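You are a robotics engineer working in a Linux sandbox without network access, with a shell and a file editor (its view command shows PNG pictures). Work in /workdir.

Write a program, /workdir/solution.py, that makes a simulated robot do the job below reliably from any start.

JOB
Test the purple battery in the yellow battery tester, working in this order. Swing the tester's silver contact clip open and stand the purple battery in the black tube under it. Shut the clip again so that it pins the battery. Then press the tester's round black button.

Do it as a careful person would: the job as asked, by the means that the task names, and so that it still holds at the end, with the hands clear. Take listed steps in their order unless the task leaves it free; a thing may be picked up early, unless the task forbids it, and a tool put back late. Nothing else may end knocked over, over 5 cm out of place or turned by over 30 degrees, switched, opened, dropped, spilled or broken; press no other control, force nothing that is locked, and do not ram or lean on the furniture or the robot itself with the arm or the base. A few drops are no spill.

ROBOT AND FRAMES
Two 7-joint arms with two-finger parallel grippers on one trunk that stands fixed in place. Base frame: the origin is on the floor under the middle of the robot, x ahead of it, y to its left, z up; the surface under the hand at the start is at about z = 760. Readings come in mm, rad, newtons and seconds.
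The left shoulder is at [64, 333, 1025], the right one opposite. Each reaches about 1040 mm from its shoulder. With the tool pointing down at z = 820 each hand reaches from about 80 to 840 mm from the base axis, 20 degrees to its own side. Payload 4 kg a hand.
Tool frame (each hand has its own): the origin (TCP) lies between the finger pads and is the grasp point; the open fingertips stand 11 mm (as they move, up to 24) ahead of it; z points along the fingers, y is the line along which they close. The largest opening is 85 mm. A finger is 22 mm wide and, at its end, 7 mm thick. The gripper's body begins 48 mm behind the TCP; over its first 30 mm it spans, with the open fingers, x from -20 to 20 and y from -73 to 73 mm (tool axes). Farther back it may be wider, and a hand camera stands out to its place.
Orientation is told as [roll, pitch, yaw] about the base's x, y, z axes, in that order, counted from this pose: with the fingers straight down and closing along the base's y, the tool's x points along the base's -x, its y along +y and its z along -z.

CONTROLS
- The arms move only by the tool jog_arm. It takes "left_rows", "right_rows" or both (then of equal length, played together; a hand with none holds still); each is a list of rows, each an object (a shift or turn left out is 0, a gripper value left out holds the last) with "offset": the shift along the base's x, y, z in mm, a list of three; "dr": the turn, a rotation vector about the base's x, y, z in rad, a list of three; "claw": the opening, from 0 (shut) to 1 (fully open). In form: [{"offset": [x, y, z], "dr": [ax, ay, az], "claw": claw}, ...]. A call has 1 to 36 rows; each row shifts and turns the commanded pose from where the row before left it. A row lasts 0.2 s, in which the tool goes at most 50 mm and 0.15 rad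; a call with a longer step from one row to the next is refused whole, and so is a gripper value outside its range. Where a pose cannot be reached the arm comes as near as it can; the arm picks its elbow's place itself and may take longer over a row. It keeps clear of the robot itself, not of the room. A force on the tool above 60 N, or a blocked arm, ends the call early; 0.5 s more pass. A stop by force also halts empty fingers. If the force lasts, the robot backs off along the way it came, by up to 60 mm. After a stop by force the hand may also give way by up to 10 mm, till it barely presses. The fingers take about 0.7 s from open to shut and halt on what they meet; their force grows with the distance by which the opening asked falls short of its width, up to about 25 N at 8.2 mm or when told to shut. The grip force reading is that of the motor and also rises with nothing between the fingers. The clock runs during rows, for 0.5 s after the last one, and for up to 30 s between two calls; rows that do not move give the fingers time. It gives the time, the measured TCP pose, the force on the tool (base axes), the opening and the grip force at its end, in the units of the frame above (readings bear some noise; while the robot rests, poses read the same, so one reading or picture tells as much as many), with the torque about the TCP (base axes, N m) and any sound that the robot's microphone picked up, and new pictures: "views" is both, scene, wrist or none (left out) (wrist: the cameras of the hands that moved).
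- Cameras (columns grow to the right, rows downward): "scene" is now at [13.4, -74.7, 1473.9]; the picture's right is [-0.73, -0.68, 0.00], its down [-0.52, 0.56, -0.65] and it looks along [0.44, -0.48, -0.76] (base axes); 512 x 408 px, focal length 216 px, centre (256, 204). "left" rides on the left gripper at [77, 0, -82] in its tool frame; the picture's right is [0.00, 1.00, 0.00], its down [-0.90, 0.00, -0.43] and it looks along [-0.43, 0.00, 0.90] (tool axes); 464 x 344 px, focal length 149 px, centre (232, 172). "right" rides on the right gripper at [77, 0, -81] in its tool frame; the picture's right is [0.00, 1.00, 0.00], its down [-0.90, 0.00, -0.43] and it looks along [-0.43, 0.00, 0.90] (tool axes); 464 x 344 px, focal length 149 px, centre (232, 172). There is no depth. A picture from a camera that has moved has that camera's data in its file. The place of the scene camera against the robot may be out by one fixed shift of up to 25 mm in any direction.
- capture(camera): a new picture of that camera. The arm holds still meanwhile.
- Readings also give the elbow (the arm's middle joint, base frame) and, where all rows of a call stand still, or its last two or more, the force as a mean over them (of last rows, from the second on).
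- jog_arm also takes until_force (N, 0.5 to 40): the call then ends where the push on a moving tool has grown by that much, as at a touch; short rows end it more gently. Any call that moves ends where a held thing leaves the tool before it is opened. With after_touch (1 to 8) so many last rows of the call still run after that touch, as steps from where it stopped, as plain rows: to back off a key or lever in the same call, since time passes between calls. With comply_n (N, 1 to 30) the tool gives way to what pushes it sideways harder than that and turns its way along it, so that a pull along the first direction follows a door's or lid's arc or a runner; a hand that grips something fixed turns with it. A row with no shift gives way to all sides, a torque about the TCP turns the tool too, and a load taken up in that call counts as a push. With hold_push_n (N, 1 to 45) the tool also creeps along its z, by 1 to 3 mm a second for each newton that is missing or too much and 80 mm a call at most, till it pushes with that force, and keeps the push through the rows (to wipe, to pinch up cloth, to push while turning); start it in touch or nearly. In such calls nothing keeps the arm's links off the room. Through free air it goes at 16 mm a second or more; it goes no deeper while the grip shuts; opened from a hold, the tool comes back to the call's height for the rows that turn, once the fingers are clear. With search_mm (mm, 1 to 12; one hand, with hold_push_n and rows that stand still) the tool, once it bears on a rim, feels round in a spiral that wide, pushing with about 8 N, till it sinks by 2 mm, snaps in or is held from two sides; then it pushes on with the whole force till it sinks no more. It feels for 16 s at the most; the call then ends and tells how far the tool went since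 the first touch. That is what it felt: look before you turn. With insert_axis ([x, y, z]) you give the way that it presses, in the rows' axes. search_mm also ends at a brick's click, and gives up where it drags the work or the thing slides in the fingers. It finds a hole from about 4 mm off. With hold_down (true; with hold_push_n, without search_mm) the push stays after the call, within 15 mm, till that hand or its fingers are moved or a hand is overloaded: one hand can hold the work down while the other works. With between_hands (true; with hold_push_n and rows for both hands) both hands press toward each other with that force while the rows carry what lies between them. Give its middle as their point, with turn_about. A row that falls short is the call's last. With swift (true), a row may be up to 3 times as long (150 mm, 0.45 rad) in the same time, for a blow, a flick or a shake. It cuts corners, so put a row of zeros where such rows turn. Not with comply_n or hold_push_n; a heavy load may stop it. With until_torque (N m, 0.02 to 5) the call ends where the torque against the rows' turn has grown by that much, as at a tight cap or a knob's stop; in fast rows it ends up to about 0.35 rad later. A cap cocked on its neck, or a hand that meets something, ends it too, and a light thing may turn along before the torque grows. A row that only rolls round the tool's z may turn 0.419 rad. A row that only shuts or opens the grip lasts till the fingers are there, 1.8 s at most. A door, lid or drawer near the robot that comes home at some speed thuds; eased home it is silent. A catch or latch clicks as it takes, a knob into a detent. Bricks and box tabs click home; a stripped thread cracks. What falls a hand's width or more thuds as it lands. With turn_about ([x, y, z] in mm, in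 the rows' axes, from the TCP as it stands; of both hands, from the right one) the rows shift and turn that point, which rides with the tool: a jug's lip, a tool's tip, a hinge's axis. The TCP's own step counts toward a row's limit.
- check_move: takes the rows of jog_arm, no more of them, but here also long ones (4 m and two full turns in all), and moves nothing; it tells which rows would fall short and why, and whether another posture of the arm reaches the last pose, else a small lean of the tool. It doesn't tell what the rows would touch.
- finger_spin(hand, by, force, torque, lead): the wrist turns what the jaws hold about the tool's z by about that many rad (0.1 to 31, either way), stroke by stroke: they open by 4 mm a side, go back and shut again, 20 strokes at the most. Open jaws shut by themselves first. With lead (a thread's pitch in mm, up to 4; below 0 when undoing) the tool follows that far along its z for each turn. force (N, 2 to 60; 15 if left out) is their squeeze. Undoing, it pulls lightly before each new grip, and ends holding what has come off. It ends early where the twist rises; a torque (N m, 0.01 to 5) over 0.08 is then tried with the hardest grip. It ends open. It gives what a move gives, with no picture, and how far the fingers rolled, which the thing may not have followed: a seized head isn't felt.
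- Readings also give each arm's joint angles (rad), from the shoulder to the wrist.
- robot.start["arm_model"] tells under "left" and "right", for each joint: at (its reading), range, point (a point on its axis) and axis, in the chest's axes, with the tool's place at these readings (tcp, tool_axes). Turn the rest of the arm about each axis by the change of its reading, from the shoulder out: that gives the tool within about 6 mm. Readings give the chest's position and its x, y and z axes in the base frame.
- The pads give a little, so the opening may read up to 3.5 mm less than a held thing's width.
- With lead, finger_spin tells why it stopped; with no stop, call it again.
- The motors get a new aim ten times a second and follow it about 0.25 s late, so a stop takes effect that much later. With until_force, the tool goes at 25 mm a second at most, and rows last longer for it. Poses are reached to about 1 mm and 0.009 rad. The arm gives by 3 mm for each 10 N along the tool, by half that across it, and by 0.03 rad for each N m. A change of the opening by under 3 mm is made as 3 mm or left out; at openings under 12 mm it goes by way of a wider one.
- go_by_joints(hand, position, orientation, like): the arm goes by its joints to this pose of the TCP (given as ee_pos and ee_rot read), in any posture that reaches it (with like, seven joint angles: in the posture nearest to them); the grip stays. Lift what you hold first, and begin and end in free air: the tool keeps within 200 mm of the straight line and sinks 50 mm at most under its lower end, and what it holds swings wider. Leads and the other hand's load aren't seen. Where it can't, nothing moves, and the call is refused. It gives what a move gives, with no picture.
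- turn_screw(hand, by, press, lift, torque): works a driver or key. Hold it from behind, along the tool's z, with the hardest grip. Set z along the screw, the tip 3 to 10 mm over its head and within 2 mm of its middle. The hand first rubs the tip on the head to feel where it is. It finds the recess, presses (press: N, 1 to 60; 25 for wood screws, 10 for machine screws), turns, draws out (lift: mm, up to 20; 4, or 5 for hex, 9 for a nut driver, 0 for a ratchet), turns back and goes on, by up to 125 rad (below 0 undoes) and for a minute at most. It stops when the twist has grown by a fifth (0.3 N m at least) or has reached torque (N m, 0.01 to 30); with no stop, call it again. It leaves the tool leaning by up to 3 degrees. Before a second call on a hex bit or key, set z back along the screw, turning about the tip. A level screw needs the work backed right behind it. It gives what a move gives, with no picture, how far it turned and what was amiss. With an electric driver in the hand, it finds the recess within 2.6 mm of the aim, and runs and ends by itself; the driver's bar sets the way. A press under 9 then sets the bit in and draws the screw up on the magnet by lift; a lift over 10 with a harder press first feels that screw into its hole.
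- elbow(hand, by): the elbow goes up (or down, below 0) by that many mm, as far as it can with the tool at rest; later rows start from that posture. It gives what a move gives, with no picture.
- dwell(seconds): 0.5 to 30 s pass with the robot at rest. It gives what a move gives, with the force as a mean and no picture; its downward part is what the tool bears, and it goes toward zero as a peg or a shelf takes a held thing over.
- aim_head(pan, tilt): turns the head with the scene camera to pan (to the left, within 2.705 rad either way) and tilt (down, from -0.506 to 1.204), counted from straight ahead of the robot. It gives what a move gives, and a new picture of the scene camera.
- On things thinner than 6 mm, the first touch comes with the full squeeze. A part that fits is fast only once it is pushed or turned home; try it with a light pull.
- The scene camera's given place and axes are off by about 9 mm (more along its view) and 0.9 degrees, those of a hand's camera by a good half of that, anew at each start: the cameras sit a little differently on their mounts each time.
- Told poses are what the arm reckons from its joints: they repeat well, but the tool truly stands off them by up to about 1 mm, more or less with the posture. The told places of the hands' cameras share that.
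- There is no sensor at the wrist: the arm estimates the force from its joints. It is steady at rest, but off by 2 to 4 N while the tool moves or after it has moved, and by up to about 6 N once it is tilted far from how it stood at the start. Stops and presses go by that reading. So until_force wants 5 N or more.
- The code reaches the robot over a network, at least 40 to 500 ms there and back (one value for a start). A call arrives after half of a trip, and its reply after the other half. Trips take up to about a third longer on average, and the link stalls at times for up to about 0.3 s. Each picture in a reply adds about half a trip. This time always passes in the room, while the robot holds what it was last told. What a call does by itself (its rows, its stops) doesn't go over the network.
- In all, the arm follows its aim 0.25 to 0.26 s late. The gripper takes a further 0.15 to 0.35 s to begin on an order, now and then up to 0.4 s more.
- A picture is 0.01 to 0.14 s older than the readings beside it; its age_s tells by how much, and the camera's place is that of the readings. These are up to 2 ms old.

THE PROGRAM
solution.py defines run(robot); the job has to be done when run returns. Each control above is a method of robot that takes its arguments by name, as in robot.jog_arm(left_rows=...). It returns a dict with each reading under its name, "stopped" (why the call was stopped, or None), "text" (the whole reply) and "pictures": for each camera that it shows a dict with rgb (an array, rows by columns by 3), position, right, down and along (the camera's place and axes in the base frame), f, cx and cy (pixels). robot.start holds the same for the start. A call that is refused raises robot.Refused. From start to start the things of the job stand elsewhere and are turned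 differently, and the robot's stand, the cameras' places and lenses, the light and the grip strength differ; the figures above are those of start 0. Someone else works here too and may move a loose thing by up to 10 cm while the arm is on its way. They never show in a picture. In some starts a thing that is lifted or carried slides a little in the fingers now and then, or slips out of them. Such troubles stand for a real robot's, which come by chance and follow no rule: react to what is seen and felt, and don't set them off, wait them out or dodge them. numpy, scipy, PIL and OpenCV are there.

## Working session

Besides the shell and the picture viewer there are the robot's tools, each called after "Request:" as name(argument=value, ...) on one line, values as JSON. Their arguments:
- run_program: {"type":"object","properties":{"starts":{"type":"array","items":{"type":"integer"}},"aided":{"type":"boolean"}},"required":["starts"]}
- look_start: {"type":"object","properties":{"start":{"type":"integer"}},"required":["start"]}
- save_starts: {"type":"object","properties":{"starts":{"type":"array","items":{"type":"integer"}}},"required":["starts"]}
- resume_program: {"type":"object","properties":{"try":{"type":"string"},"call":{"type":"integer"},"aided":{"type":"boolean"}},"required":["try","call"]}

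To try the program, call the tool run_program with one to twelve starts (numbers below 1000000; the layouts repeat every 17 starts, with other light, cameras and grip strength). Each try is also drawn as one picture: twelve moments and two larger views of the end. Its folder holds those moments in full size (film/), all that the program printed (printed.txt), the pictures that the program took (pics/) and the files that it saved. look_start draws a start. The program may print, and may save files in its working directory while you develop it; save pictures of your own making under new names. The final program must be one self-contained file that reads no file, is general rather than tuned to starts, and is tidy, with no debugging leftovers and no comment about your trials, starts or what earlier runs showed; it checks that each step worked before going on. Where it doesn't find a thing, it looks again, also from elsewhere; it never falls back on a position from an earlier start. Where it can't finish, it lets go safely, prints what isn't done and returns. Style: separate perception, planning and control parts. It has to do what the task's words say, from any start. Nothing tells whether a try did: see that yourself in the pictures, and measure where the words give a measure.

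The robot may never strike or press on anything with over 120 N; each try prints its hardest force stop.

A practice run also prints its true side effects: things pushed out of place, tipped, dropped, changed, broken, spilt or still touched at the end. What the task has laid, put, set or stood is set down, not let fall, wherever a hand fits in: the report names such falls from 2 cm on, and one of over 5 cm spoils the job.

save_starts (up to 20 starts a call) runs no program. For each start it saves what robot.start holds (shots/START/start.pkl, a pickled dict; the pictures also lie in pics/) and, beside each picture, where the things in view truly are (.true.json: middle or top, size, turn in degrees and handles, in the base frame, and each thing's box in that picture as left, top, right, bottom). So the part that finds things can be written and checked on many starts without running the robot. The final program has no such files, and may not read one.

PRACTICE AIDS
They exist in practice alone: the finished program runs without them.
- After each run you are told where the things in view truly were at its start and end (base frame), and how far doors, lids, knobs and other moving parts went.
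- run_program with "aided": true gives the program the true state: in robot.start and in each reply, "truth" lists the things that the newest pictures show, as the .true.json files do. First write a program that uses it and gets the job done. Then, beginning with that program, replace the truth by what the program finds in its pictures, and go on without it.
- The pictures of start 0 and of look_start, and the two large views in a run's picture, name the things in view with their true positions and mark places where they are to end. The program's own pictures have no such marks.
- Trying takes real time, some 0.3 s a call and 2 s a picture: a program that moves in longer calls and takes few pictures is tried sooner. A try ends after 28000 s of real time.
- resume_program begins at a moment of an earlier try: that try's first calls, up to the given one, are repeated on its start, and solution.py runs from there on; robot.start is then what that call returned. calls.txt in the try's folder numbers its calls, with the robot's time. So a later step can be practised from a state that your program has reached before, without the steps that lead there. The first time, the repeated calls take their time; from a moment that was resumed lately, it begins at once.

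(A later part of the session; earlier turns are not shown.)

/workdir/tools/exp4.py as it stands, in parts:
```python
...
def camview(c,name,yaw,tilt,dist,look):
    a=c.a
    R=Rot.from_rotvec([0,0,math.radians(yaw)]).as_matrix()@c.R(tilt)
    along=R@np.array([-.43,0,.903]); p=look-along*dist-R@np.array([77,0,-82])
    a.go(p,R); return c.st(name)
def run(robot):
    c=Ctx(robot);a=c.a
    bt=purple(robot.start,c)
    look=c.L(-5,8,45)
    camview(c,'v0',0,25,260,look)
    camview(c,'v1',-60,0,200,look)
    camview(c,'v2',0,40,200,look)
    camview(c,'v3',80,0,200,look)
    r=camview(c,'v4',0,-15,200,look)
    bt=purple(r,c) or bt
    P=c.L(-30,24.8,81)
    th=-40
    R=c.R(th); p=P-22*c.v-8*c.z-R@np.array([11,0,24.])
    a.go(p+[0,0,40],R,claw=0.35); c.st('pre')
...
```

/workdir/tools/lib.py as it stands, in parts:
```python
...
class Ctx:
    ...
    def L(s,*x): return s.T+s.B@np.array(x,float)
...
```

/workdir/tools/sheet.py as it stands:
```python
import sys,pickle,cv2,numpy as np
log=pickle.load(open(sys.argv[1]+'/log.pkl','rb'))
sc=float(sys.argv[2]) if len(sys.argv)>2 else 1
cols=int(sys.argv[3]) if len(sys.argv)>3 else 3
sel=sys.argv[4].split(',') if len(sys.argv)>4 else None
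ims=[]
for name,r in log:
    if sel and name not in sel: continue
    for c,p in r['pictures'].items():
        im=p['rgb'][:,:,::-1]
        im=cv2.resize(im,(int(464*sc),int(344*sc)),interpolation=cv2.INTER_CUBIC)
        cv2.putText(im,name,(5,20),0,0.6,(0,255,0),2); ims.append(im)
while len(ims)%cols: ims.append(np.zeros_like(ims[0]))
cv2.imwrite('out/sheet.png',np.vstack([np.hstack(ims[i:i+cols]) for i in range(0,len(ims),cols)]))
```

```bash
cd /workdir; sed -n 6,22p runs/006_start5/printed.txt | cut -c1-330; echo; sed -n 8,10p runs/006_start0/printed.txt | cut -c1-200; sed -n 8,10p runs/006_start9/printed.txt | cut -c1-200; python3 tools/sheet.py runs/006_start0 1 3 opened,w3,b0,b1,b2,b4,i1,i3,end
```

```text
pre clip -0.0 piv [-29.   24.7  81. ] tester [ 0.  0. 39.] yaw -45.0 tilt 0 | F [-0.1 -0.6  0.2] M [-0.06  0.25 -0.01] w 30.3 [] None
at clip -0.0 piv [-29.   24.7  81. ] tester [ 0.  0. 39.] yaw -45.0 tilt 0 | F [ 0.1 -0.4 -0.2] M [-0.12  0.13  0.12] w 30.3 [] None
half clip 44.1 piv [-29.7  25.5  82. ] tester [ 0.7  0.7 39. ] yaw -45.0 tilt 0 | F [ 0.4 -0.4 -2.6] M [-0.01 -0.02 -0.08] w 9.9 [] None
open clip 93.0 piv [-29.7  25.5  81. ] tester [-0.7  0.7 39. ] yaw -45.0 tilt 0 | F [ 0.4 -1.1 -0.6] M [ 0.02  0.26 -0.02] w 9.9 [] None
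opened clip 100.0 piv [-30.4  23.3  81. ] tester [-0.  -1.4 39. ] yaw -44.0 tilt 0 | F [-1.1 -0.3 -0.5] M [-0.03  0.01  0.04] w 85.3 [] None
w1 clip 100.0 piv [-30.   25.3  81. ] tester [ 0.  0. 39.] yaw -44.0 tilt 0 | F [ 0.6 -0.6  0.8] M [ 0.09  0.03 -0.04] w 85.3 [] None
w2 clip 100.0 piv [-30.   25.3  81. ] tester [ 0.  0. 39.] yaw -44.0 tilt 0 | F [-1.3  0.5 -0.2] M [-0.18 -0.23 -0.07] w 85.3 [] None
w3 clip 100.0 piv [-30.   25.3  81. ] tester [ 0.  0. 39.] yaw -44.0 tilt 0 | F [-0.2 -1.1 -0.9] M [ 0.08 -0.16 -0.12] w 85.3 [] None
b0 clip 100.0 piv [-30.   25.3  81. ] tester [ 0.  0. 39.] yaw -44.0 tilt 0 | F [ 1.2 -0.4 -0.4] M [ 0.02  0.14 -0.08] w 85.3 [] None
b1 clip 100.0 piv [-30.   25.3  81. ] tester [ 0.  0. 39.] yaw -44.0 tilt 0 | F [-0.4  0.6  0.4] M [-0.12  0.04  0.16] w 51.3 [] None
b2 clip 100.0 piv [-28.6  25.3  81. ] tester [ 2.1  0.7 39. ] yaw -44.0 tilt 0 | F [0.6 0.1 0.7] M [ 0.07  0.13 -0.07] w 51.3 [] stopped in row 3 (right hand): the force on the tool passed its limit at 64 N (the readings are from after the stop); the commanded pose is now the measured one
b3 clip 100.0 piv [-26.4  25.9  81. ] tester [ 2.1  0.7 39. ] yaw -45.0 tilt 0 | F [ 0.4  0.3 -0.3] M [-0.13  0.07 -0.02] w 0.0 [] None
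b4 clip 100.0 piv [-26.4  25.9  81. ] tester [ 2.1  0.7 39. ] yaw -45.0 tilt 0 | F [ 0.3 -0.2 -1.9] M [-0.11 -0.01 -0.03] w 0.0 [] None
   bat [-87.9  29.1  25. ] 0 [760.0, 810.0] tcp [-87.7  29.5 190.1]
i0 clip 100.0 piv [-29.   24.7  81. ] tester [ 0.  0. 39.] yaw -45.0 tilt 0 | F [ 0.6  1.1 -1.1] M [-0.2   0.2  -0.01] w 0.0 [] None
i1 clip 100.0 piv [-29.   24.7  81. ] tester [ 0.  0. 39.] yaw -45.0 tilt 0 | F [-0.4  0.4  0.7] M [-0.15 -0.16  0.01] w 0.0 [] None
   bat [-90.5  26.9  25. ] 0 [760.0, 810.0] tcp [-30.4  11.9 128. ]

half clip 43.8 piv [-29.7  25.5  81. ] tester [ 0.7  0.7 39. ] yaw -45.0 tilt 0 | F [-0.6  1.1  0. ] M [-0.19 -0.21  0.03] w 9.9 [] None
open clip 93.1 piv [-29.   26.2  82. ] tester [ 0.7  2.1 39. ] yaw -45.0 tilt 0 | F [-1.3 -0.6  0.1] M [ 0.21 -0.36 -0.17] w 9.9 [] None
opened clip 100.0 piv [-29.7  24.   81. ] tester [ 0.7 -0.7 39. ] yaw -44.0 tilt 0 | F [-0.1  1.2 -0.2] M [-0.2   0.13  0.08] w 85.1 [] None
half clip 46.7 piv [-29.7  25.5  81. ] tester [-0.7  0.7 39. ] yaw -45.0 tilt 0 | F [ 3.5 -1.  -0.6] M [0.08 0.51 0.01] w 9.9 [] None
open clip 95.7 piv [-30.4  26.2  81. ] tester [ 0.   1.4 39. ] yaw -45.0 tilt 0 | F [ 4.6 -0.6  2.1] M [ 0.02  0.15 -0.23] w 9.9 [] None
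opened clip 100.0 piv [-30.4  24.7  81. ] tester [ 0.  0. 39.] yaw -45.0 tilt 0 | F [ 1.5 -0.2  0.6] M [0.13 0.09 0.04] w 85.3 [] None
```

View /workdir/out/sheet.png

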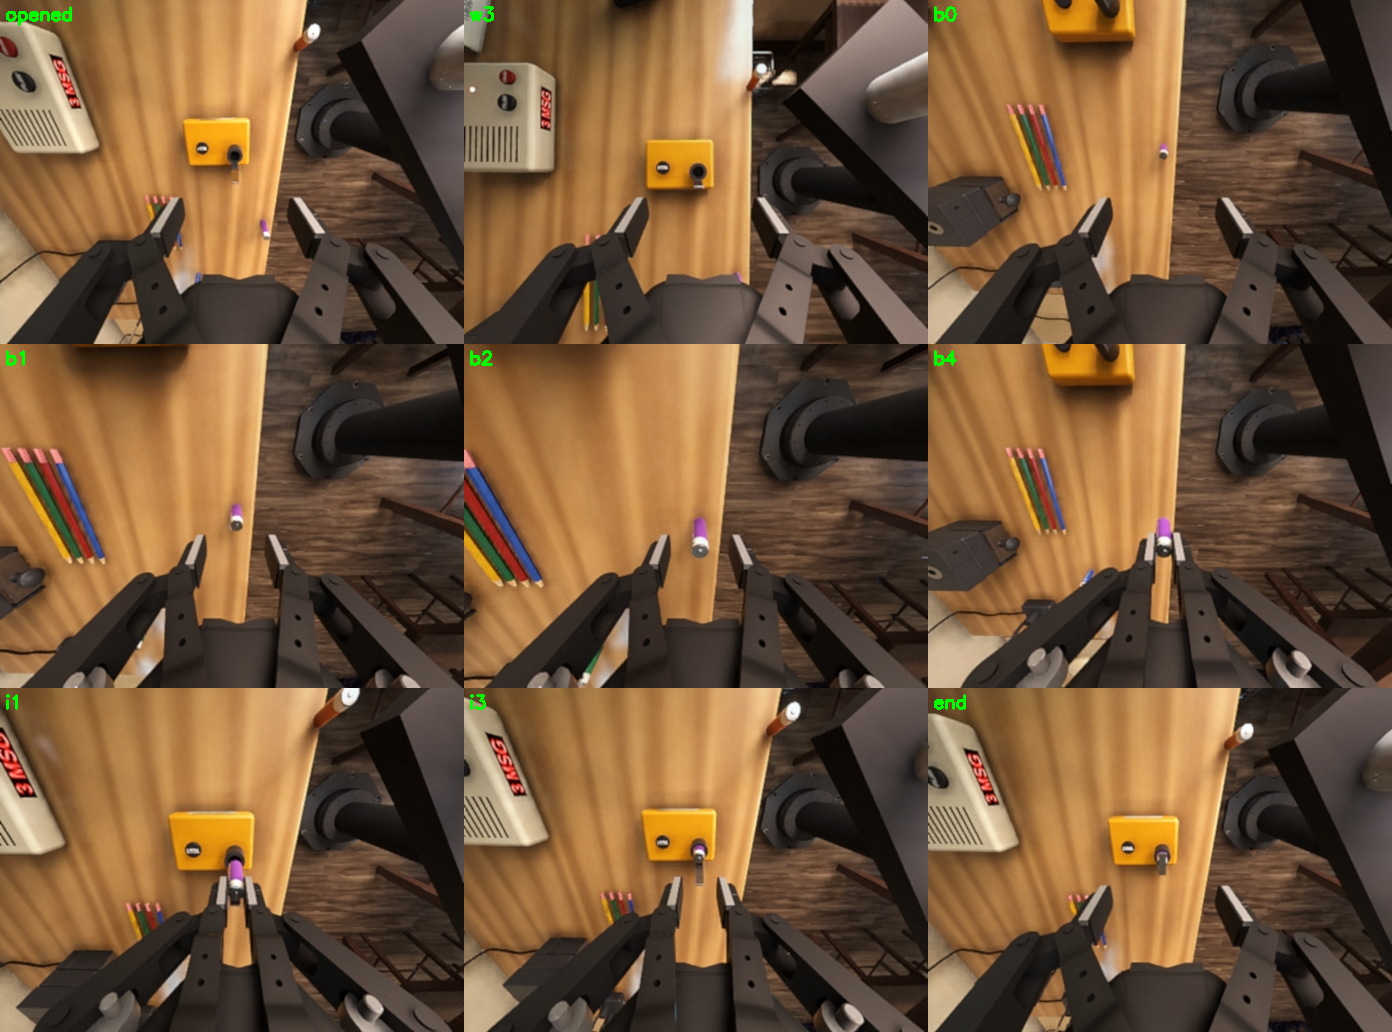

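```bash
cd /workdir; cat > tools/geo.py <<'E'
import sys,pickle,math,cv2,numpy as np
from scipy.spatial.transform import Rotation as Rot
from scipy.optimize import least_squares
from scipy.ndimage import map_coordinates
def cam(p,m):
    A=np.column_stack([p['right'],p['down'],p['along']]); U,_,V=np.linalg.svd(A);A=U@V
    return p['position']+A@m[:3], A@Rot.from_rotvec(m[3:6]/1000).as_matrix(), p['f']*(1+m[6]/1000)
def proj(c,X):
    d=(X-c[0])@c[1]; return d[:,:2]/d[:,2:]*c[2]+[231.5,171.5]
def Rz(a): return np.array([[math.cos(a),-math.sin(a),0],[math.sin(a),math.cos(a),0],[0,0,1]])
def cyl(eye,x,y,r,z0,z1,n=14,ns=6):
    d=eye[:2]-[x,y];D=np.hypot(*d);a0=math.atan2(d[1],d[0]);h=math.acos(min(r/D,.999))
    t=(np.arange(n)+.5)/n
    a=np.r_[a0-h+2*h*t,np.full(ns,a0+h),a0+h+(2*np.pi-2*h)*t,np.full(ns,a0-h)]
    s=(np.arange(ns)+.5)/ns
    z=np.r_[np.full(n,z0),z0+(z1-z0)*s,np.full(n,z1),z1-(z1-z0)*s]
    P=np.column_stack([x+r*np.cos(a),y+r*np.sin(a),z]); N=np.column_stack([np.cos(a),np.sin(a),0*a])
    T=np.column_stack([-np.sin(a),np.cos(a),0*a]); T[n:n+ns]=[0,0,1];T[-ns:]=[0,0,-1]
    return P,T
def box(eye,hu,hv,H,r,n=10):
    Ps=[];Ts=[]
    for N,T,h,l in(((1,0,0),(0,1,0),hu,hv),((0,1,0),(-1,0,0),hv,hu),((-1,0,0),(0,-1,0),hu,hv),((0,-1,0),(1,0,0),hv,hu)):
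        N=np.array(N,float);T=np.array(T,float)
        c=N*(h-r)+[0,0,H-r]; e=c-eye; w=np.cross(T,e);w/=np.linalg.norm(w);w*=np.sign(w@N)
        Ps.append(c+r*w+np.outer(np.linspace(-l+9,l-9,n),T));Ts.append(np.tile(T,(n,1)))
    ok=np.repeat([eye@N<h-3 for N,h in(((1,0,0),hu),((0,1,0),hv),((-1,0,0),hu),((0,-1,0),hv))],n)
    return np.vstack(Ps),np.vstack(Ts),ok
G0=dict(tu=-30,tv=11.75,tr=12,th=58,bu=25,bv=5,br=9,bh=34,hu=55,hv=40,H=30,r=4)
def model(g,eye):
    a,ta=cyl(eye,g['tu'],g['tv'],g['tr'],g['H'],g['th']);b,tb=cyl(eye,g['bu'],g['bv'],g['br'],g['H'],g['bh'],12,1);c,tc,ok=box(eye,g['hu'],g['hv'],g['H'],g['r'])
    kind=np.r_[np.zeros(len(a)),np.ones(len(b)),np.full(len(c),2)].astype(int)
    return np.vstack([a,b,c]),np.vstack([ta,tb,tc]),kind,np.r_[np.ones(len(a)+len(b),bool),ok]
def pts(g,pose,c):
    R=Rz(pose[3]);eye=R.T@(c[0]-pose[:3]);P,T,kind,ok=model(g,eye)
    return proj(c,P@R.T+pose[:3]),proj(c,(P+.1*T)@R.T+pose[:3]),kind,ok
def hullmask(c,pose,P,grow):
    q=proj(c,P@Rz(pose[3]).T+pose[:3]);m=np.zeros((344,464),np.uint8)
    cv2.fillConvexPoly(m,cv2.convexHull(np.round(q).astype(np.int32)),1);return cv2.dilate(m,np.ones((2*grow+1,)*2,np.uint8))>0
def measure(p,g,pose,c,al,rng):
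    im=p['rgb'].astype(np.float32);ch=cv2.GaussianBlur(im[...,0]-im[...,2],(0,0),.6)
    q,q2,kind,ok=pts(g,pose,c);t=q2-q;t/=np.linalg.norm(t,axis=1)[:,None];n=np.column_stack([-t[:,1],t[:,0]])
    post=np.array([[u,v,z] for u in(-35,-25) for v in(22,27) for z in(30,81)],float)
    clip=np.array([[u,24.8-s*math.cos(al),81+s*math.sin(al)+h] for u in(-35,-25) for s in(-2,31) for h in(-2,1)])
    occ=hullmask(c,pose,post,2)|hullmask(c,pose,clip,2)
    tube=hullmask(c,pose,cyl(Rz(pose[3]).T@(c[0]-pose[:3]),-30,11.75,12,30,58)[0],3)
    qi=np.clip(np.round(q).astype(int),0,[463,343]);ok=ok&~occ[qi[:,1],qi[:,0]]&~((kind>0)&tube[qi[:,1],qi[:,0]])
    s=np.arange(-rng-.5,rng+.51,.25);S=q[:,None]+s[None,:,None]*n[:,None]
    pr=map_coordinates(ch,[S[...,1],S[...,0]],order=3,mode='nearest')
    gr=(pr[:,4:]-pr[:,:-4])*np.where(kind<2,1,-1)[:,None];s=s[2:-2];k=gr.argmax(1);i=np.arange(len(k));ok&=(k>0)&(k<len(s)-1)
    k=np.clip(k,1,len(s)-2);a,b,cc=gr[i,k-1],gr[i,k],gr[i,k+1];off=s[k]+.125*(a-cc)/(a-2*b+cc-1e-9);ok&=b>12
    return q+off[:,None]*n,n,kind,ok
def truth_pose(r):
    th={t['name']:t for t in r['truth']};t=th['battery tester']
    return np.array([*t['centre'][:2],760,math.radians(t['yaw'])]),math.radians(th['tester contact clip']['now'])
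if __name__=='__main__':
  for run in sys.argv[1:]:
    log=dict(pickle.load(open(run+'/log.pkl','rb')))
    groups=[['v0','v1','v2','v3','v4'],['opened','w1','w2','w3']]
    V=[(gi,log[n]['pictures']['right'],truth_pose(log[n])[1]) for gi,gr in enumerate(groups) for n in gr]
    P0=[truth_pose(log[gr[0]])[0] for gr in groups]
    keys=['tu','tv','tr','th','bu','bv','br','bh','hu','hv','r']
    x=np.zeros(7+7+len(keys)+3*len(V))
    def un(x):
        g=dict(G0); g.update({k:G0[k]+x[14+i] for i,k in enumerate(keys)})
        return x[:7],[P0[i]+[x[7+3*i],x[8+3*i],x[13],x[9+3*i]/100] for i in(0,1)],g,x[14+len(keys):].reshape(-1,3)
    for it,rng in enumerate((8,6,4,3,2,2)):
        m,poses,g,nz=un(x)
        M=[measure(p,g,poses[gi]+[*nz[j],0],cam(p,m),al,rng) for j,(gi,p,al) in enumerate(V)]
        sig=np.r_[[3]*3,[6]*3,.01,[20]*7,[2 if it>1 else .01]*len(keys),[.4]*3*len(V)]
        def res(x):
            m,poses,g,nz=un(x);o=[]
            for j,((gi,p,al),(e,n,kind,ok)) in enumerate(zip(V,M)):
                q=pts(g,poses[gi]+[*nz[j],0],cam(p,m))[0];o.append((((q-e)*n).sum(1)/.4)[ok])
            return np.r_[np.concatenate(o),x/sig]
        r=least_squares(res,x,loss='soft_l1',max_nfev=15);x=r.x
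    m,poses,g,nz=un(x)
    print(run,'mount',m.round(2),'dpose',x[7:14].round(2),'rms px',(np.median(abs(r.fun[:-len(x)]))*.4*1.48).round(3));print({k:round(float(v),2) for k,v in g.items()},'nz',nz.std().round(2))
  ims=[]
  for j,((gi,p,al),(e,n,kind,ok)) in enumerate(zip(V,M)):
    q=pts(g,poses[gi]+[*nz[j],0],cam(p,m))[0];c0=q.mean(0);k=4;T=lambda z:tuple(np.round((z-c0)*k+230).astype(int))
    im=cv2.warpAffine(np.ascontiguousarray(p['rgb'][:,:,::-1]),np.array([[k,0,230-k*c0[0]],[0,k,230-k*c0[1]]]),(460,460),flags=cv2.INTER_CUBIC)
    for a,b,o in zip(q,e,ok):
        if o: cv2.circle(im,T(a),1,(0,255,0),-1);cv2.circle(im,T(b),1,(255,0,0),-1)
    ims.append(im)
  cv2.imwrite('out/sheet.png',np.vstack([np.hstack(ims[i:i+3]) for i in(0,3,6)]))
E
time python3 tools/geo.py runs/006_start0 runs/006_start5 runs/006_start9
```

```text
runs/006_start0 mount [-2.59 -0.59 -7.66 -0.1  -5.87 -0.06 -0.  ] dpose [-0.77  0.05 -0.61  0.17 -0.16  0.53 -3.44] rms px 0.236
{'tu': -30.06, 'tv': 11.99, 'tr': 12.12, 'th': 57.62, 'bu': 26.07, 'bv': 5.34, 'br': 10.23, 'bh': 34.28, 'hu': 54.74, 'hv': 39.56, 'H': 30.0, 'r': 4.43} nz 0.69
runs/006_start5 mount [ 0.06 -2.59 -2.61  5.12 -7.61 -6.08 -0.  ] dpose [ 0.23 -0.14  0.1   0.49  0.92  0.02  1.21] rms px 0.151
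{'tu': -28.88, 'tv': 11.8, 'tr': 11.97, 'th': 53.15, 'bu': 25.14, 'bv': 5.1, 'br': 9.96, 'bh': 33.28, 'hu': 53.69, 'hv': 38.8, 'H': 30.0, 'r': 6.68} nz 0.16
runs/006_start9 mount [-0.02  1.43 -0.79 -0.43 -0.05 -0.04 -0.  ] dpose [-0.5  -0.21 -0.16 -0.41  0.38 -0.03 -0.96] rms px 0.505
{'tu': -29.98, 'tv': 11.75, 'tr': 12.0, 'th': 58.0, 'bu': 24.99, 'bv': 5.0, 'br': 9.89, 'bh': 34.01, 'hu': 54.49, 'hv': 39.83, 'H': 30.0, 'r': 4.02} nz 0.14
real	0m45.201s
user	1m1.793s
sys	0m0.480s
```

View /workdir/out/sheet.png

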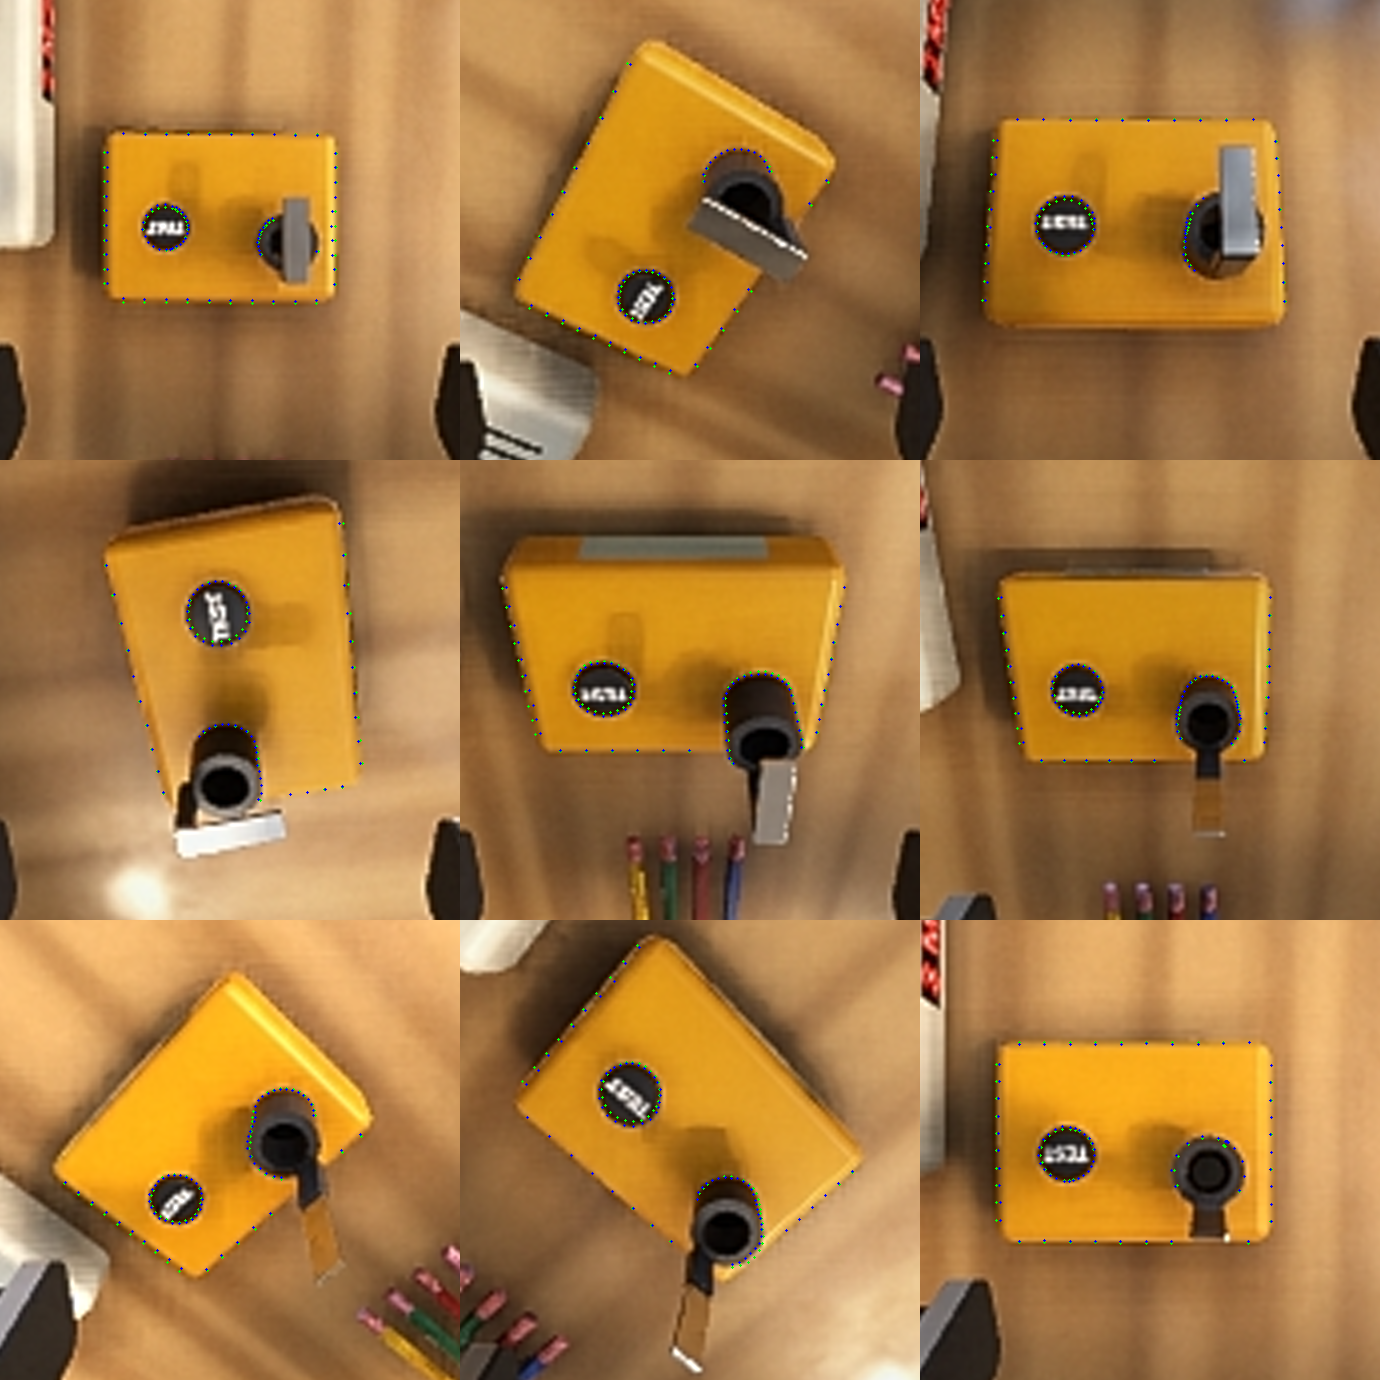

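```bash
cd /workdir; export OMP_NUM_THREADS=1 OPENBLAS_NUM_THREADS=1; python3 - <<'E'
s=open('tools/geo.py').read()
s=s.replace("""        r=least_squares(res,x,loss='soft_l1',max_nfev=15);x=r.x
""","""        f0=res(x);J=np.column_stack([(res(x+1e-3*e)-f0)/1e-3 for e in np.eye(len(x))]);dx=0*x
        for _ in range(12):
            f=f0+J@dx;w=1/(1+(f/(rng*.4))**2);w[-len(x):]=1
            dx=np.linalg.solve(J.T@(J*w[:,None]),-J.T@(w*f0))
        x=x+dx;r=type('r',(),dict(fun=f0+J@dx))
""")
s=s.replace("(8,6,4,3,2,2)","(8,6,4,3,3,2,2,2)").replace("th=58,bu=25,bv=5,br=9","th=55,bu=25,bv=5,br=10")
s=s.replace("p['f']*(1+m[6]/1000)","p['f']*(1+m[6]/1000)").replace("[6]*3,.01,","[6]*3,float(FS),").replace("G0=dict","import os\nFS=os.environ.get('FS',.01)\nG0=dict")
open('tools/geo.py','w').write(s)
E
time python3 tools/geo.py runs/006_start0 runs/006_start5 runs/006_start9; FS=20 python3 tools/geo.py runs/006_start0 runs/006_start5 runs/006_start9
```

```text
runs/006_start0 mount [ -1.54   2.57  -3.28  10.88 -11.05   2.4   -0.  ] dpose [-1.02 -0.08 -0.84 -0.78  0.12 -0.18  0.91] rms px 0.161
{'tu': -29.09, 'tv': 12.28, 'tr': 11.94, 'th': 53.47, 'bu': 25.31, 'bv': 5.66, 'br': 9.95, 'bh': 33.45, 'hu': 53.38, 'hv': 38.88, 'H': 30.0, 'r': 6.12} nz 0.1
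runs/006_start5 mount [ 0.11 -2.39 -2.57  6.05 -7.94 -3.   -0.  ] dpose [ 0.19 -0.18 -0.22  0.35  0.84 -0.27  1.11] rms px 0.143
{'tu': -28.86, 'tv': 11.93, 'tr': 11.99, 'th': 53.3, 'bu': 25.15, 'bv': 5.14, 'br': 9.95, 'bh': 33.36, 'hu': 53.69, 'hv': 38.82, 'H': 30.0, 'r': 6.57} nz 0.13
runs/006_start9 mount [ 0.07  1.43 -1.93 -3.6   1.57 -0.22 -0.  ] dpose [-1.1   0.64 -0.26 -0.73  1.56  0.59  1.53] rms px 0.126
{'tu': -28.99, 'tv': 11.64, 'tr': 12.25, 'th': 53.72, 'bu': 25.3, 'bv': 4.8, 'br': 10.34, 'bh': 33.7, 'hu': 53.99, 'hv': 39.17, 'H': 30.0, 'r': 6.39} nz 0.09
runs/006_start0 mount [ -1.66   2.66  -1.77  11.29 -10.58   2.21 -12.51] dpose [-1.1  -0.19 -0.63 -0.81 -0.13 -0.09  0.84] rms px 0.155
{'tu': -29.26, 'tv': 12.46, 'tr': 12.01, 'th': 53.72, 'bu': 25.45, 'bv': 5.73, 'br': 10.0, 'bh': 33.49, 'hu': 53.7, 'hv': 39.18, 'H': 30.0, 'r': 6.16} nz 0.1
runs/006_start5 mount [  0.03  -2.41  -1.45   6.19  -7.55  -3.12 -16.01] dpose [ 0.16 -0.28 -0.17  0.4   0.46 -0.26  0.9 ] rms px 0.143
{'tu': -29.19, 'tv': 12.08, 'tr': 12.13, 'th': 53.6, 'bu': 25.44, 'bv': 5.21, 'br': 10.06, 'bh': 33.43, 'hu': 54.31, 'hv': 39.28, 'H': 30.0, 'r': 6.55} nz 0.12
runs/006_start9 mount [ -0.08   1.51  -1.18  -3.41   2.25  -0.17 -11.22] dpose [-1.13  0.59 -0.26 -0.69  1.3   0.58  1.41] rms px 0.124
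{'tu': -29.2, 'tv': 11.73, 'tr': 12.33, 'th': 53.94, 'bu': 25.51, 'bv': 4.85, 'br': 10.42, 'bh': 33.75, 'hu': 54.43, 'hv': 39.49, 'H': 30.0, 'r': 6.38} nz 0.09
real	0m7.099s
user	0m6.798s
sys	0m0.236s
```

```bash
cd /workdir; python3 - <<'E'
s=open('tools/exp4.py').read()
s=s[:s.index('def run(')]+'''def run(robot):
    c=Ctx(robot);a=c.a
    k=0
    for yaw,tilt,dist,off in [(0,25,260,(0,0)),(0,25,170,(0,0)),(0,25,170,(110,0)),(0,25,170,(-110,0)),(0,25,170,(0,100)),(0,25,170,(130,100)),(0,25,170,(-130,100)),(0,25,170,(170,0)),(-60,0,180,(0,0)),(-60,25,180,(0,0)),(0,50,180,(0,0)),(90,25,180,(0,0)),(90,0,180,(0,0)),(150,0,180,(0,0)),(0,-20,180,(0,0)),(0,0,160,(0,0)),(0,0,300,(0,0))]:
        camview(c,f'v{k}',yaw,tilt,dist,c.L(-5+off[0],8+off[1],60));k+=1
'''
open('tools/exp5.py','w').write(s)
E
cat tools/lib.py tools/exp5.py > solution.py
```

```text
(no output)
```

Request:
run_program(starts=[1,12], aided=true)

```text
start 1: the program ran to its end; ended at 45 s after 34 calls; force stops 0; side effects: none; picture: runs/007_start1/film.png
truly, at the start (base frame, mm): tester contact clip middle [448.0, -584.0, 840.0], turned to -0.0 degrees (shut 0.0, open 100.0); rechargeable battery middle [415.0, -394.0, 785.0], turned -111.0 degrees; tester well top [449.0, -583.0, 790.0], turned -45.0 degrees; test button middle [483.0, -627.0, 791.0], slid to -0.0 (shut 0.0, open 2.0); battery tester middle [462.0, -613.0, 799.0], turned -45.0 degrees; rechargeable battery middle [278.0, -627.0, 785.0], turned -45.0 degrees; rechargeable battery middle [767.0, -279.0, 785.0], turned -45.0 degrees; rechargeable battery middle [799.0, -247.0, 785.0], turned -45.0 degrees; blunt pencil middle [654.0, -443.0, 764.0], turned -135.0 degrees; blunt pencil middle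 [667.0, -456.0, 764.0], turned -135.0 degrees; blunt pencil middle [680.0, -469.0, 764.0], turned -135.0 degrees; blunt pencil middle [692.0, -481.0, 764.0], turned -135.0 degrees; play button middle [548.0, -760.0, 803.0], slid to -0.0 (shut 0.0, open 2.0); erase button middle [521.0, -787.0, 803.0], slid to -0.0 (shut 0.0, open 2.0); answering machine middle [580.0, -763.0, 781.0], turned -135.0 degrees; stapler arm middle [242.0, -778.0, 801.0], turned to -0.0 degrees (shut 0.0, open 9.0)
truly, at the end (base frame, mm): tester contact clip middle [448.0, -584.0, 840.0], turned to -0.0 degrees (shut 0.0, open 100.0); rechargeable battery middle [415.0, -394.0, 785.0], turned -111.0 degrees; tester well top [449.0, -583.0, 790.0], turned -45.0 degrees; test button middle [483.0, -627.0, 791.0], slid to -0.0 (shut 0.0, open 2.0); battery tester middle [462.0, -613.0, 799.0], turned -45.0 degrees; play button middle [548.0, -760.0, 803.0], slid to -0.0 (shut 0.0, open 2.0); erase button middle [521.0, -787.0, 803.0], slid to -0.0 (shut 0.0, open 2.0); rechargeable battery middle [278.0, -627.0, 785.0], turned -45.0 degrees; answering machine middle [580.0, -763.0, 781.0], turned -135.0 degrees; stapler arm middle [242.0, -778.0, 801.0], turned to -0.0 degrees (shut 0.0, open 9.0); stapler middle [241.0, -778.0, 776.0], turned -25.0 degrees; coins drawer middle [681.0, -892.0, 1099.0], slid to 0.0 (shut 0.0, open 125.0); rechargeable battery middle [767.0, -279.0, 785.0], turned -45.0 degrees; rechargeable battery middle [799.0, -247.0, 785.0], turned -45.0 degrees; blunt pencil middle [654.0, -443.0, 764.0], turned -135.0 degrees; blunt pencil middle [667.0, -456.0, 764.0], turned -135.0 degrees
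truly, parts that move: tester contact clip turns from 0 (shut) to 100 (open) degrees: -0 at the start, -0 to -0 on the way, -0 at the end; test button slides from 0 (shut) to 2 (open) mm: -0 at the start, -0 to -0 on the way, -0 at the end; play button slides from 0 (shut) to 2 (open) mm: -0 at the start, -0 to -0 on the way, -0 at the end; erase button slides from 0 (shut) to 2 (open) mm: -0 at the start, -0 to -0 on the way, -0 at the end; stapler arm turns from 0 (shut) to 9 (open) degrees: -0 at the start, -0 to -0 on the way, -0 at the end; fuses drawer slides from 0 (shut) to 125 (open) mm: 0 at the start, 0 to 0 on the way, 0 at the end; shavings drawer slides from 0 (shut) to 50 (open) mm: 0 at the start, 0 to 0 on the way, 0 at the end; coins drawer slides from 0 (shut) to 125 (open) mm: 0 at the start, 0 to 0 on the way, 0 at the end
v0 clip -0.0 piv [-30.4  24.7  81. ] tester [ 0.  0. 39.] yaw -45.0 tilt 0 | F [-1.7 -0.6 -0.6] M [ 0.1  -0.17  0.09] w 85.2 [] None
v1 clip -0.0 piv [-30.4  24.7  81. ] tester [ 0.  0. 39.] yaw -45.0 tilt 0 | F [-2.6 -2.6  1. ] M [ 0.35 -0.31  0.22] w 85.2 [] None
v2 clip -0.0 piv [-30.4  24.7  81. ] tester [ 0.  0. 39.] yaw -45.0 tilt 0 | F [-2.8 -0.6  0. ] M [ 0.1  -0.23  0.27] w 85.2 [] None
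v3 clip -0.0 piv [-30.4  24.7  81. ] tester [ 0.  0. 39.] yaw -45.0 tilt 0 | F [-1.8 -1.4 -1. ] M [ 0.22 -0.23  0.13] w 85.2 [] None
v4 clip -0.0 piv [-30.4  24.7  81. ] tester [ 0.  0. 39.] yaw -45.0 tilt 0 | F [-3.1 -1.7 -0.2] M [ 0.23 -0.4   0.3 ] w 85.2 [] None
v5 clip -0.0 piv [-30.4  24.7  81. ] tester [ 0.  0. 39.] yaw -45.0 tilt 0 | F [-1.4 -2.  -1.5] M [ 0.31 -0.06 -0.03] w 85.2 [] None
v6 clip -0.0 piv [-30.4  24.7  81. ] tester [ 0.  0. 39.] yaw -45.0 tilt 0 | F [-3.1 -1.  -0.2] M [ 0.21 -0.35  0.21] w 85.2 [] None
v7 clip -0.0 piv [-30.4  24.7  81. ] tester [ 0.  0. 39.] yaw -45.0 tilt 0 | F [-3.4 -1.  -1.2] M [ 0.14 -0.42  0.18] w 85.2 [] None
v8 clip -0.0 piv [-30.4  24.7  81. ] tester [ 0.  0. 39.] yaw -45.0 tilt 0 | F [ 0.1  0.9 -0.2] M [-0.09  0.09 -0.09] w 85.2 [] None
v9 clip -0.0 piv [-30.4  24.7  81. ] tester [ 0.  0. 39.] yaw -45.0 tilt 0 | F [-1.3 -0.4  0.8] M [ 0.16 -0.11  0.05] w 85.2 [] None
v10 clip -0.0 piv [-30.4  24.7  81. ] tester [ 0.  0. 39.] yaw -45.0 tilt 0 | F [-3.3 -1.3 -0.9] M [ 0.11 -0.28  0.41] w 85.2 [] None
v11 clip -0.0 piv [-30.4  24.7  81. ] tester [ 0.  0. 39.] yaw -45.0 tilt 0 | F [-2.1 -0.8 -0.5] M [ 0.06 -0.33  0.  ] w 85.2 [] None
v12 clip -0.0 piv [-30.4  24.7  81. ] tester [ 0.  0. 39.] yaw -45.0 tilt 0 | F [-1.1 -0.1 -0.2] M [ 0.06 -0.19 -0.1 ] w 85.2 [] None
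v13 clip -0.0 piv [-30.4  24.7  81. ] tester [ 0.  0. 39.] yaw -45.0 tilt 0 | F [-0.3 -0.3  0. ] M [ 0.11  0.04 -0.13] w 85.2 [] None
v14 clip -0.0 piv [-30.4  24.7  81. ] tester [ 0.  0. 39.] yaw -45.0 tilt 0 | F [1.4 1.4 0.1] M [-0.18  0.13  0.13] w 85.2 [] None
v15 clip -0.0 piv [-30.4  24.7  81. ] tester [ 0.  0. 39.] yaw -45.0 tilt 0 | F [ 0.2 -1.3 -1.6] M [ 0.21  0.08 -0.02] w 85.2 [] None
v16 clip -0.0 piv [-30.4  24.7  81. ] tester [ 0.  0. 39.] yaw -45.0 tilt 0 | F [-0.3  0.1 -0.8] M [ 0.04 -0.04 -0.12] w 85.2 [] None

start 12: the program ran to its end; ended at 45 s after 34 calls; force stops 0; side effects: none; picture: runs/007_start12/film.png
truly, at the start (base frame, mm): tester contact clip middle [475.0, -545.0, 840.0], turned to -0.0 degrees (shut 0.0, open 100.0); rechargeable battery middle [552.0, -324.0, 785.0], turned 79.0 degrees; tester well top [476.0, -544.0, 790.0], turned -45.0 degrees; test button middle [510.0, -587.0, 791.0], slid to -0.0 (shut 0.0, open 2.0); rechargeable battery middle [305.0, -587.0, 785.0], turned -45.0 degrees; battery tester middle [489.0, -573.0, 799.0], turned -45.0 degrees; play button middle [513.0, -725.0, 803.0], slid to -0.0 (shut 0.0, open 2.0); erase button middle [486.0, -751.0, 803.0], slid to -0.0 (shut 0.0, open 2.0); answering machine middle [545.0, -728.0, 781.0], turned -135.0 degrees; stapler arm middle [207.0, -743.0, 801.0], turned to -0.0 degrees (shut 0.0, open 9.0); blunt pencil middle [619.0, -408.0, 764.0], turned -135.0 degrees; blunt pencil middle [632.0, -420.0, 764.0], turned -135.0 degrees; stapler middle [205.0, -742.0, 776.0], turned -25.0 degrees; blunt pencil middle [644.0, -433.0, 764.0], turned -135.0 degrees; blunt pencil middle [657.0, -446.0, 764.0], turned -135.0 degrees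; coins drawer middle [646.0, -857.0, 1099.0], slid to 0.0 (shut 0.0, open 125.0)
truly, at the end (base frame, mm): tester contact clip middle [475.0, -545.0, 840.0], turned to -0.0 degrees (shut 0.0, open 100.0); rechargeable battery middle [552.0, -324.0, 785.0], turned 79.0 degrees; tester well top [476.0, -544.0, 790.0], turned -45.0 degrees; test button middle [510.0, -587.0, 791.0], slid to -0.0 (shut 0.0, open 2.0); battery tester middle [489.0, -573.0, 799.0], turned -45.0 degrees; play button middle [513.0, -725.0, 803.0], slid to -0.0 (shut 0.0, open 2.0); erase button middle [486.0, -751.0, 803.0], slid to -0.0 (shut 0.0, open 2.0); rechargeable battery middle [305.0, -587.0, 785.0], turned -45.0 degrees; answering machine middle [545.0, -728.0, 781.0], turned -135.0 degrees; coins drawer middle [646.0, -857.0, 1099.0], slid to 0.0 (shut 0.0, open 125.0); fuses drawer middle [740.0, -763.0, 1099.0], slid to 0.0 (shut 0.0, open 125.0); blunt pencil middle [632.0, -420.0, 764.0], turned -135.0 degrees; blunt pencil middle [644.0, -433.0, 764.0], turned -135.0 degrees; blunt pencil middle [619.0, -408.0, 764.0], turned -135.0 degrees; blunt pencil middle [657.0, -446.0, 764.0], turned -135.0 degrees; stapler middle [205.0, -742.0, 776.0], turned -25.0 degrees
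truly, parts that move: tester contact clip turns from 0 (shut) to 100 (open) degrees: -0 at the start, -0 to -0 on the way, -0 at the end; test button slides from 0 (shut) to 2 (open) mm: -0 at the start, -0 to -0 on the way, -0 at the end; play button slides from 0 (shut) to 2 (open) mm: -0 at the start, -0 to -0 on the way, -0 at the end; erase button slides from 0 (shut) to 2 (open) mm: -0 at the start, -0 to -0 on the way, -0 at the end; stapler arm turns from 0 (shut) to 9 (open) degrees: -0 at the start, -0 to -0 on the way, -0 at the end; coins drawer slides from 0 (shut) to 125 (open) mm: 0 at the start, 0 to 0 on the way, 0 at the end; fuses drawer slides from 0 (shut) to 125 (open) mm: 0 at the start, 0 to 0 on the way, 0 at the end; shavings drawer slides from 0 (shut) to 50 (open) mm: 0 at the start, 0 to 0 on the way, 0 at the end
v0 clip -0.0 piv [-30.4  24.7  81. ] tester [ 0.  0. 39.] yaw -45.0 tilt 0 | F [0.8 0.1 0.2] M [ 0.05 -0.08 -0.03] w 85.3 [] None
v1 clip -0.0 piv [-30.4  24.7  81. ] tester [ 0.  0. 39.] yaw -45.0 tilt 0 | F [-0.2  0.5  0.1] M [-0.02 -0.09  0.04] w 85.3 [] None
v2 clip -0.0 piv [-30.4  24.7  81. ] tester [ 0.  0. 39.] yaw -45.0 tilt 0 | F [0.6 0.7 0. ] M [-0.06  0.21 -0.04] w 85.3 [] None
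v3 clip -0.0 piv [-30.4  24.7  81. ] tester [ 0.  0. 39.] yaw -45.0 tilt 0 | F [1.7 0.1 0.6] M [-0.14  0.25 -0.14] w 85.3 [] None
v4 clip -0.0 piv [-30.4  24.7  81. ] tester [ 0.  0. 39.] yaw -45.0 tilt 0 | F [-0.5  0.9 -0.1] M [-0.16 -0.08  0.11] w 85.3 [] None
v5 clip -0.0 piv [-30.4  24.7  81. ] tester [ 0.  0. 39.] yaw -45.0 tilt 0 | F [-0.2  1.3 -0.5] M [-0.18 -0.18 -0.11] w 85.3 [] None
v6 clip -0.0 piv [-30.4  24.7  81. ] tester [ 0.  0. 39.] yaw -45.0 tilt 0 | F [0.8 1.1 0.2] M [-0.1   0.06  0.16] w 85.3 [] None
v7 clip -0.0 piv [-30.4  24.7  81. ] tester [ 0.  0. 39.] yaw -45.0 tilt 0 | F [1.1 0.3 0.6] M [-0.08  0.11 -0.12] w 85.3 [] None
v8 clip -0.0 piv [-30.4  24.7  81. ] tester [ 0.  0. 39.] yaw -45.0 tilt 0 | F [1.  1.3 0.8] M [-0.04  0.14  0.02] w 85.3 [] None
v9 clip -0.0 piv [-30.4  24.7  81. ] tester [ 0.  0. 39.] yaw -45.0 tilt 0 | F [0.6 0.9 0.5] M [0.05 0.02 0.21] w 85.3 [] None
v10 clip -0.0 piv [-30.4  24.7  81. ] tester [ 0.  0. 39.] yaw -45.0 tilt 0 | F [ 0.6  0.9 -0.6] M [-0.12  0.04 -0.05] w 85.3 [] None
v11 clip -0.0 piv [-30.4  24.7  81. ] tester [ 0.  0. 39.] yaw -45.0 tilt 0 | F [ 0.8  1.1 -0.1] M [-0.21  0.   -0.01] w 85.3 [] None
v12 clip -0.0 piv [-30.4  24.7  81. ] tester [ 0.  0. 39.] yaw -45.0 tilt 0 | F [ 1.4  0.6 -0.4] M [-0.2  -0.01  0.11] w 85.3 [] None
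v13 clip -0.0 piv [-30.4  24.7  81. ] tester [ 0.  0. 39.] yaw -45.0 tilt 0 | F [1.6 0.6 1.1] M [-0.03  0.16 -0.01] w 85.3 [] None
v14 clip -0.0 piv [-30.4  24.7  81. ] tester [ 0.  0. 39.] yaw -45.0 tilt 0 | F [1.8 0.1 0.1] M [-0.06  0.03 -0.16] w 85.3 [] None
v15 clip -0.0 piv [-30.4  24.7  81. ] tester [ 0.  0. 39.] yaw -45.0 tilt 0 | F [0.4 1.  0.5] M [-0.2  -0.11  0.05] w 85.3 [] None
v16 clip -0.0 piv [-30.4  24.7  81. ] tester [ 0.  0. 39.] yaw -45.0 tilt 0 | F [0.6 0.8 0.1] M [ 0.05 -0.04 -0.11] w 85.3 [] None
```

```bash
cd /workdir; export OMP_NUM_THREADS=1 OPENBLAS_NUM_THREADS=1; python3 - <<'E'
s=open('tools/geo.py').read()
s=s.replace("p['f']*(1+m[6]/1000)","p['f']*(1+m[6]/1000),m[7]/1000")
s=s.replace("return d[:,:2]/d[:,2:]*c[2]+[231.5,171.5]","q=d[:,:2]/d[:,2:]; return q*(1+c[3]*(q**2).sum(1,keepdims=True))*c[2]+[231.5,171.5]")
s=s.replace("groups=[['v0','v1','v2','v3','v4'],['opened','w1','w2','w3']]","groups=[[n for n in log if any(t['name']=='tester contact clip' for t in log[n]['truth'])],['v0']]")
s=s.replace("return x[:7],","return np.r_[x[:7],x[-1]],").replace("x[14+len(keys):].reshape","x[14+len(keys):-1].reshape").replace("3*len(V))\n","3*len(V)+1)\n").replace("[.4]*3*len(V)]","[.4]*3*len(V),float(os.environ.get('K',.01))]")
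s=s.replace("th=55","th=54").replace("r=4)","r=6)")
open('tools/geo2.py','w').write(s)
E
python3 tools/geo2.py runs/007_start1 runs/007_start12;  FS=20 K=20 python3 tools/geo2.py runs/007_start1 runs/007_start12
```

```text
runs/007_start1 mount [ 0.01  0.19 -3.33  3.12  6.15  5.14 -0.    0.  ] dpose [-1.66  0.15  0.05 -1.61 -0.42 -0.17  1.14] rms px 0.198
{'tu': -29.34, 'tv': 12.15, 'tr': 12.08, 'th': 53.14, 'bu': 25.73, 'bv': 5.36, 'br': 10.09, 'bh': 33.35, 'hu': 54.28, 'hv': 39.53, 'H': 30.0, 'r': 6.38} nz 0.16
runs/007_start12 mount [ 5.9   0.99  7.54  3.94  4.26  6.94  0.   -0.  ] dpose [-0.75 -0.02  0.07 -0.9   0.21 -0.05  0.7 ] rms px 0.144
{'tu': -29.41, 'tv': 12.13, 'tr': 12.45, 'th': 53.86, 'bu': 25.7, 'bv': 5.12, 'br': 10.48, 'bh': 33.71, 'hu': 54.32, 'hv': 39.53, 'H': 30.0, 'r': 5.95} nz 0.11
runs/007_start1 mount [ -0.05   0.28  -1.49   3.45   6.43   5.15 -10.     0.72] dpose [-1.68  0.14  0.05 -1.62 -0.46 -0.14  1.2 ] rms px 0.199
{'tu': -29.35, 'tv': 12.17, 'tr': 12.07, 'th': 52.92, 'bu': 25.75, 'bv': 5.38, 'br': 10.09, 'bh': 33.32, 'hu': 54.39, 'hv': 39.62, 'H': 30.0, 'r': 6.57} nz 0.16
runs/007_start12 mount [ 5.9   0.98  7.19  3.89  4.24  6.95  2.06 -0.09] dpose [-0.75 -0.02  0.07 -0.9   0.21 -0.05  0.69] rms px 0.142
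{'tu': -29.41, 'tv': 12.13, 'tr': 12.45, 'th': 53.91, 'bu': 25.69, 'bv': 5.11, 'br': 10.48, 'bh': 33.72, 'hu': 54.3, 'hv': 39.52, 'H': 30.0, 'r': 5.91} nz 0.11
```

Request:
save_starts(starts=[17,18,19,20,21,22,23,24,25,26,27,28,29,30,31,32,33,34,35,36])

```text
shots/17: start.pkl, pics/000_scene.true.json, pics/000_right.true.json, pics/000_left.true.json
shots/18: start.pkl, pics/000_scene.true.json, pics/000_right.true.json, pics/000_left.true.json
shots/19: start.pkl, pics/000_scene.true.json, pics/000_right.true.json, pics/000_left.true.json
shots/20: start.pkl, pics/000_scene.true.json, pics/000_right.true.json, pics/000_left.true.json
shots/21: start.pkl, pics/000_scene.true.json, pics/000_right.true.json, pics/000_left.true.json
shots/22: start.pkl, pics/000_scene.true.json, pics/000_right.true.json, pics/000_left.true.json
shots/23: start.pkl, pics/000_scene.true.json, pics/000_right.true.json, pics/000_left.true.json
shots/24: start.pkl, pics/000_scene.true.json, pics/000_right.true.json, pics/000_left.true.json
shots/25: start.pkl, pics/000_scene.true.json, pics/000_right.true.json, pics/000_left.true.json
shots/26: start.pkl, pics/000_scene.true.json, pics/000_right.true.json, pics/000_left.true.json
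shots/27: start.pkl, pics/000_scene.true.json, pics/000_right.true.json, pics/000_left.true.json
shots/28: start.pkl, pics/000_scene.true.json, pics/000_right.true.json, pics/000_left.true.json
shots/29: start.pkl, pics/000_scene.true.json, pics/000_right.true.json, pics/000_left.true.json
shots/30: start.pkl, pics/000_scene.true.json, pics/000_right.true.json, pics/000_left.true.json
shots/31: start.pkl, pics/000_scene.true.json, pics/000_right.true.json, pics/000_left.true.json
shots/32: start.pkl, pics/000_scene.true.json, pics/000_right.true.json, pics/000_left.true.json
shots/33: start.pkl, pics/000_scene.true.json, pics/000_right.true.json, pics/000_left.true.json
shots/34: start.pkl, pics/000_scene.true.json, pics/000_right.true.json, pics/000_left.true.json
shots/35: start.pkl, pics/000_scene.true.json, pics/000_right.true.json, pics/000_left.true.json
shots/36: start.pkl, pics/000_scene.true.json, pics/000_right.true.json, pics/000_left.true.json
```

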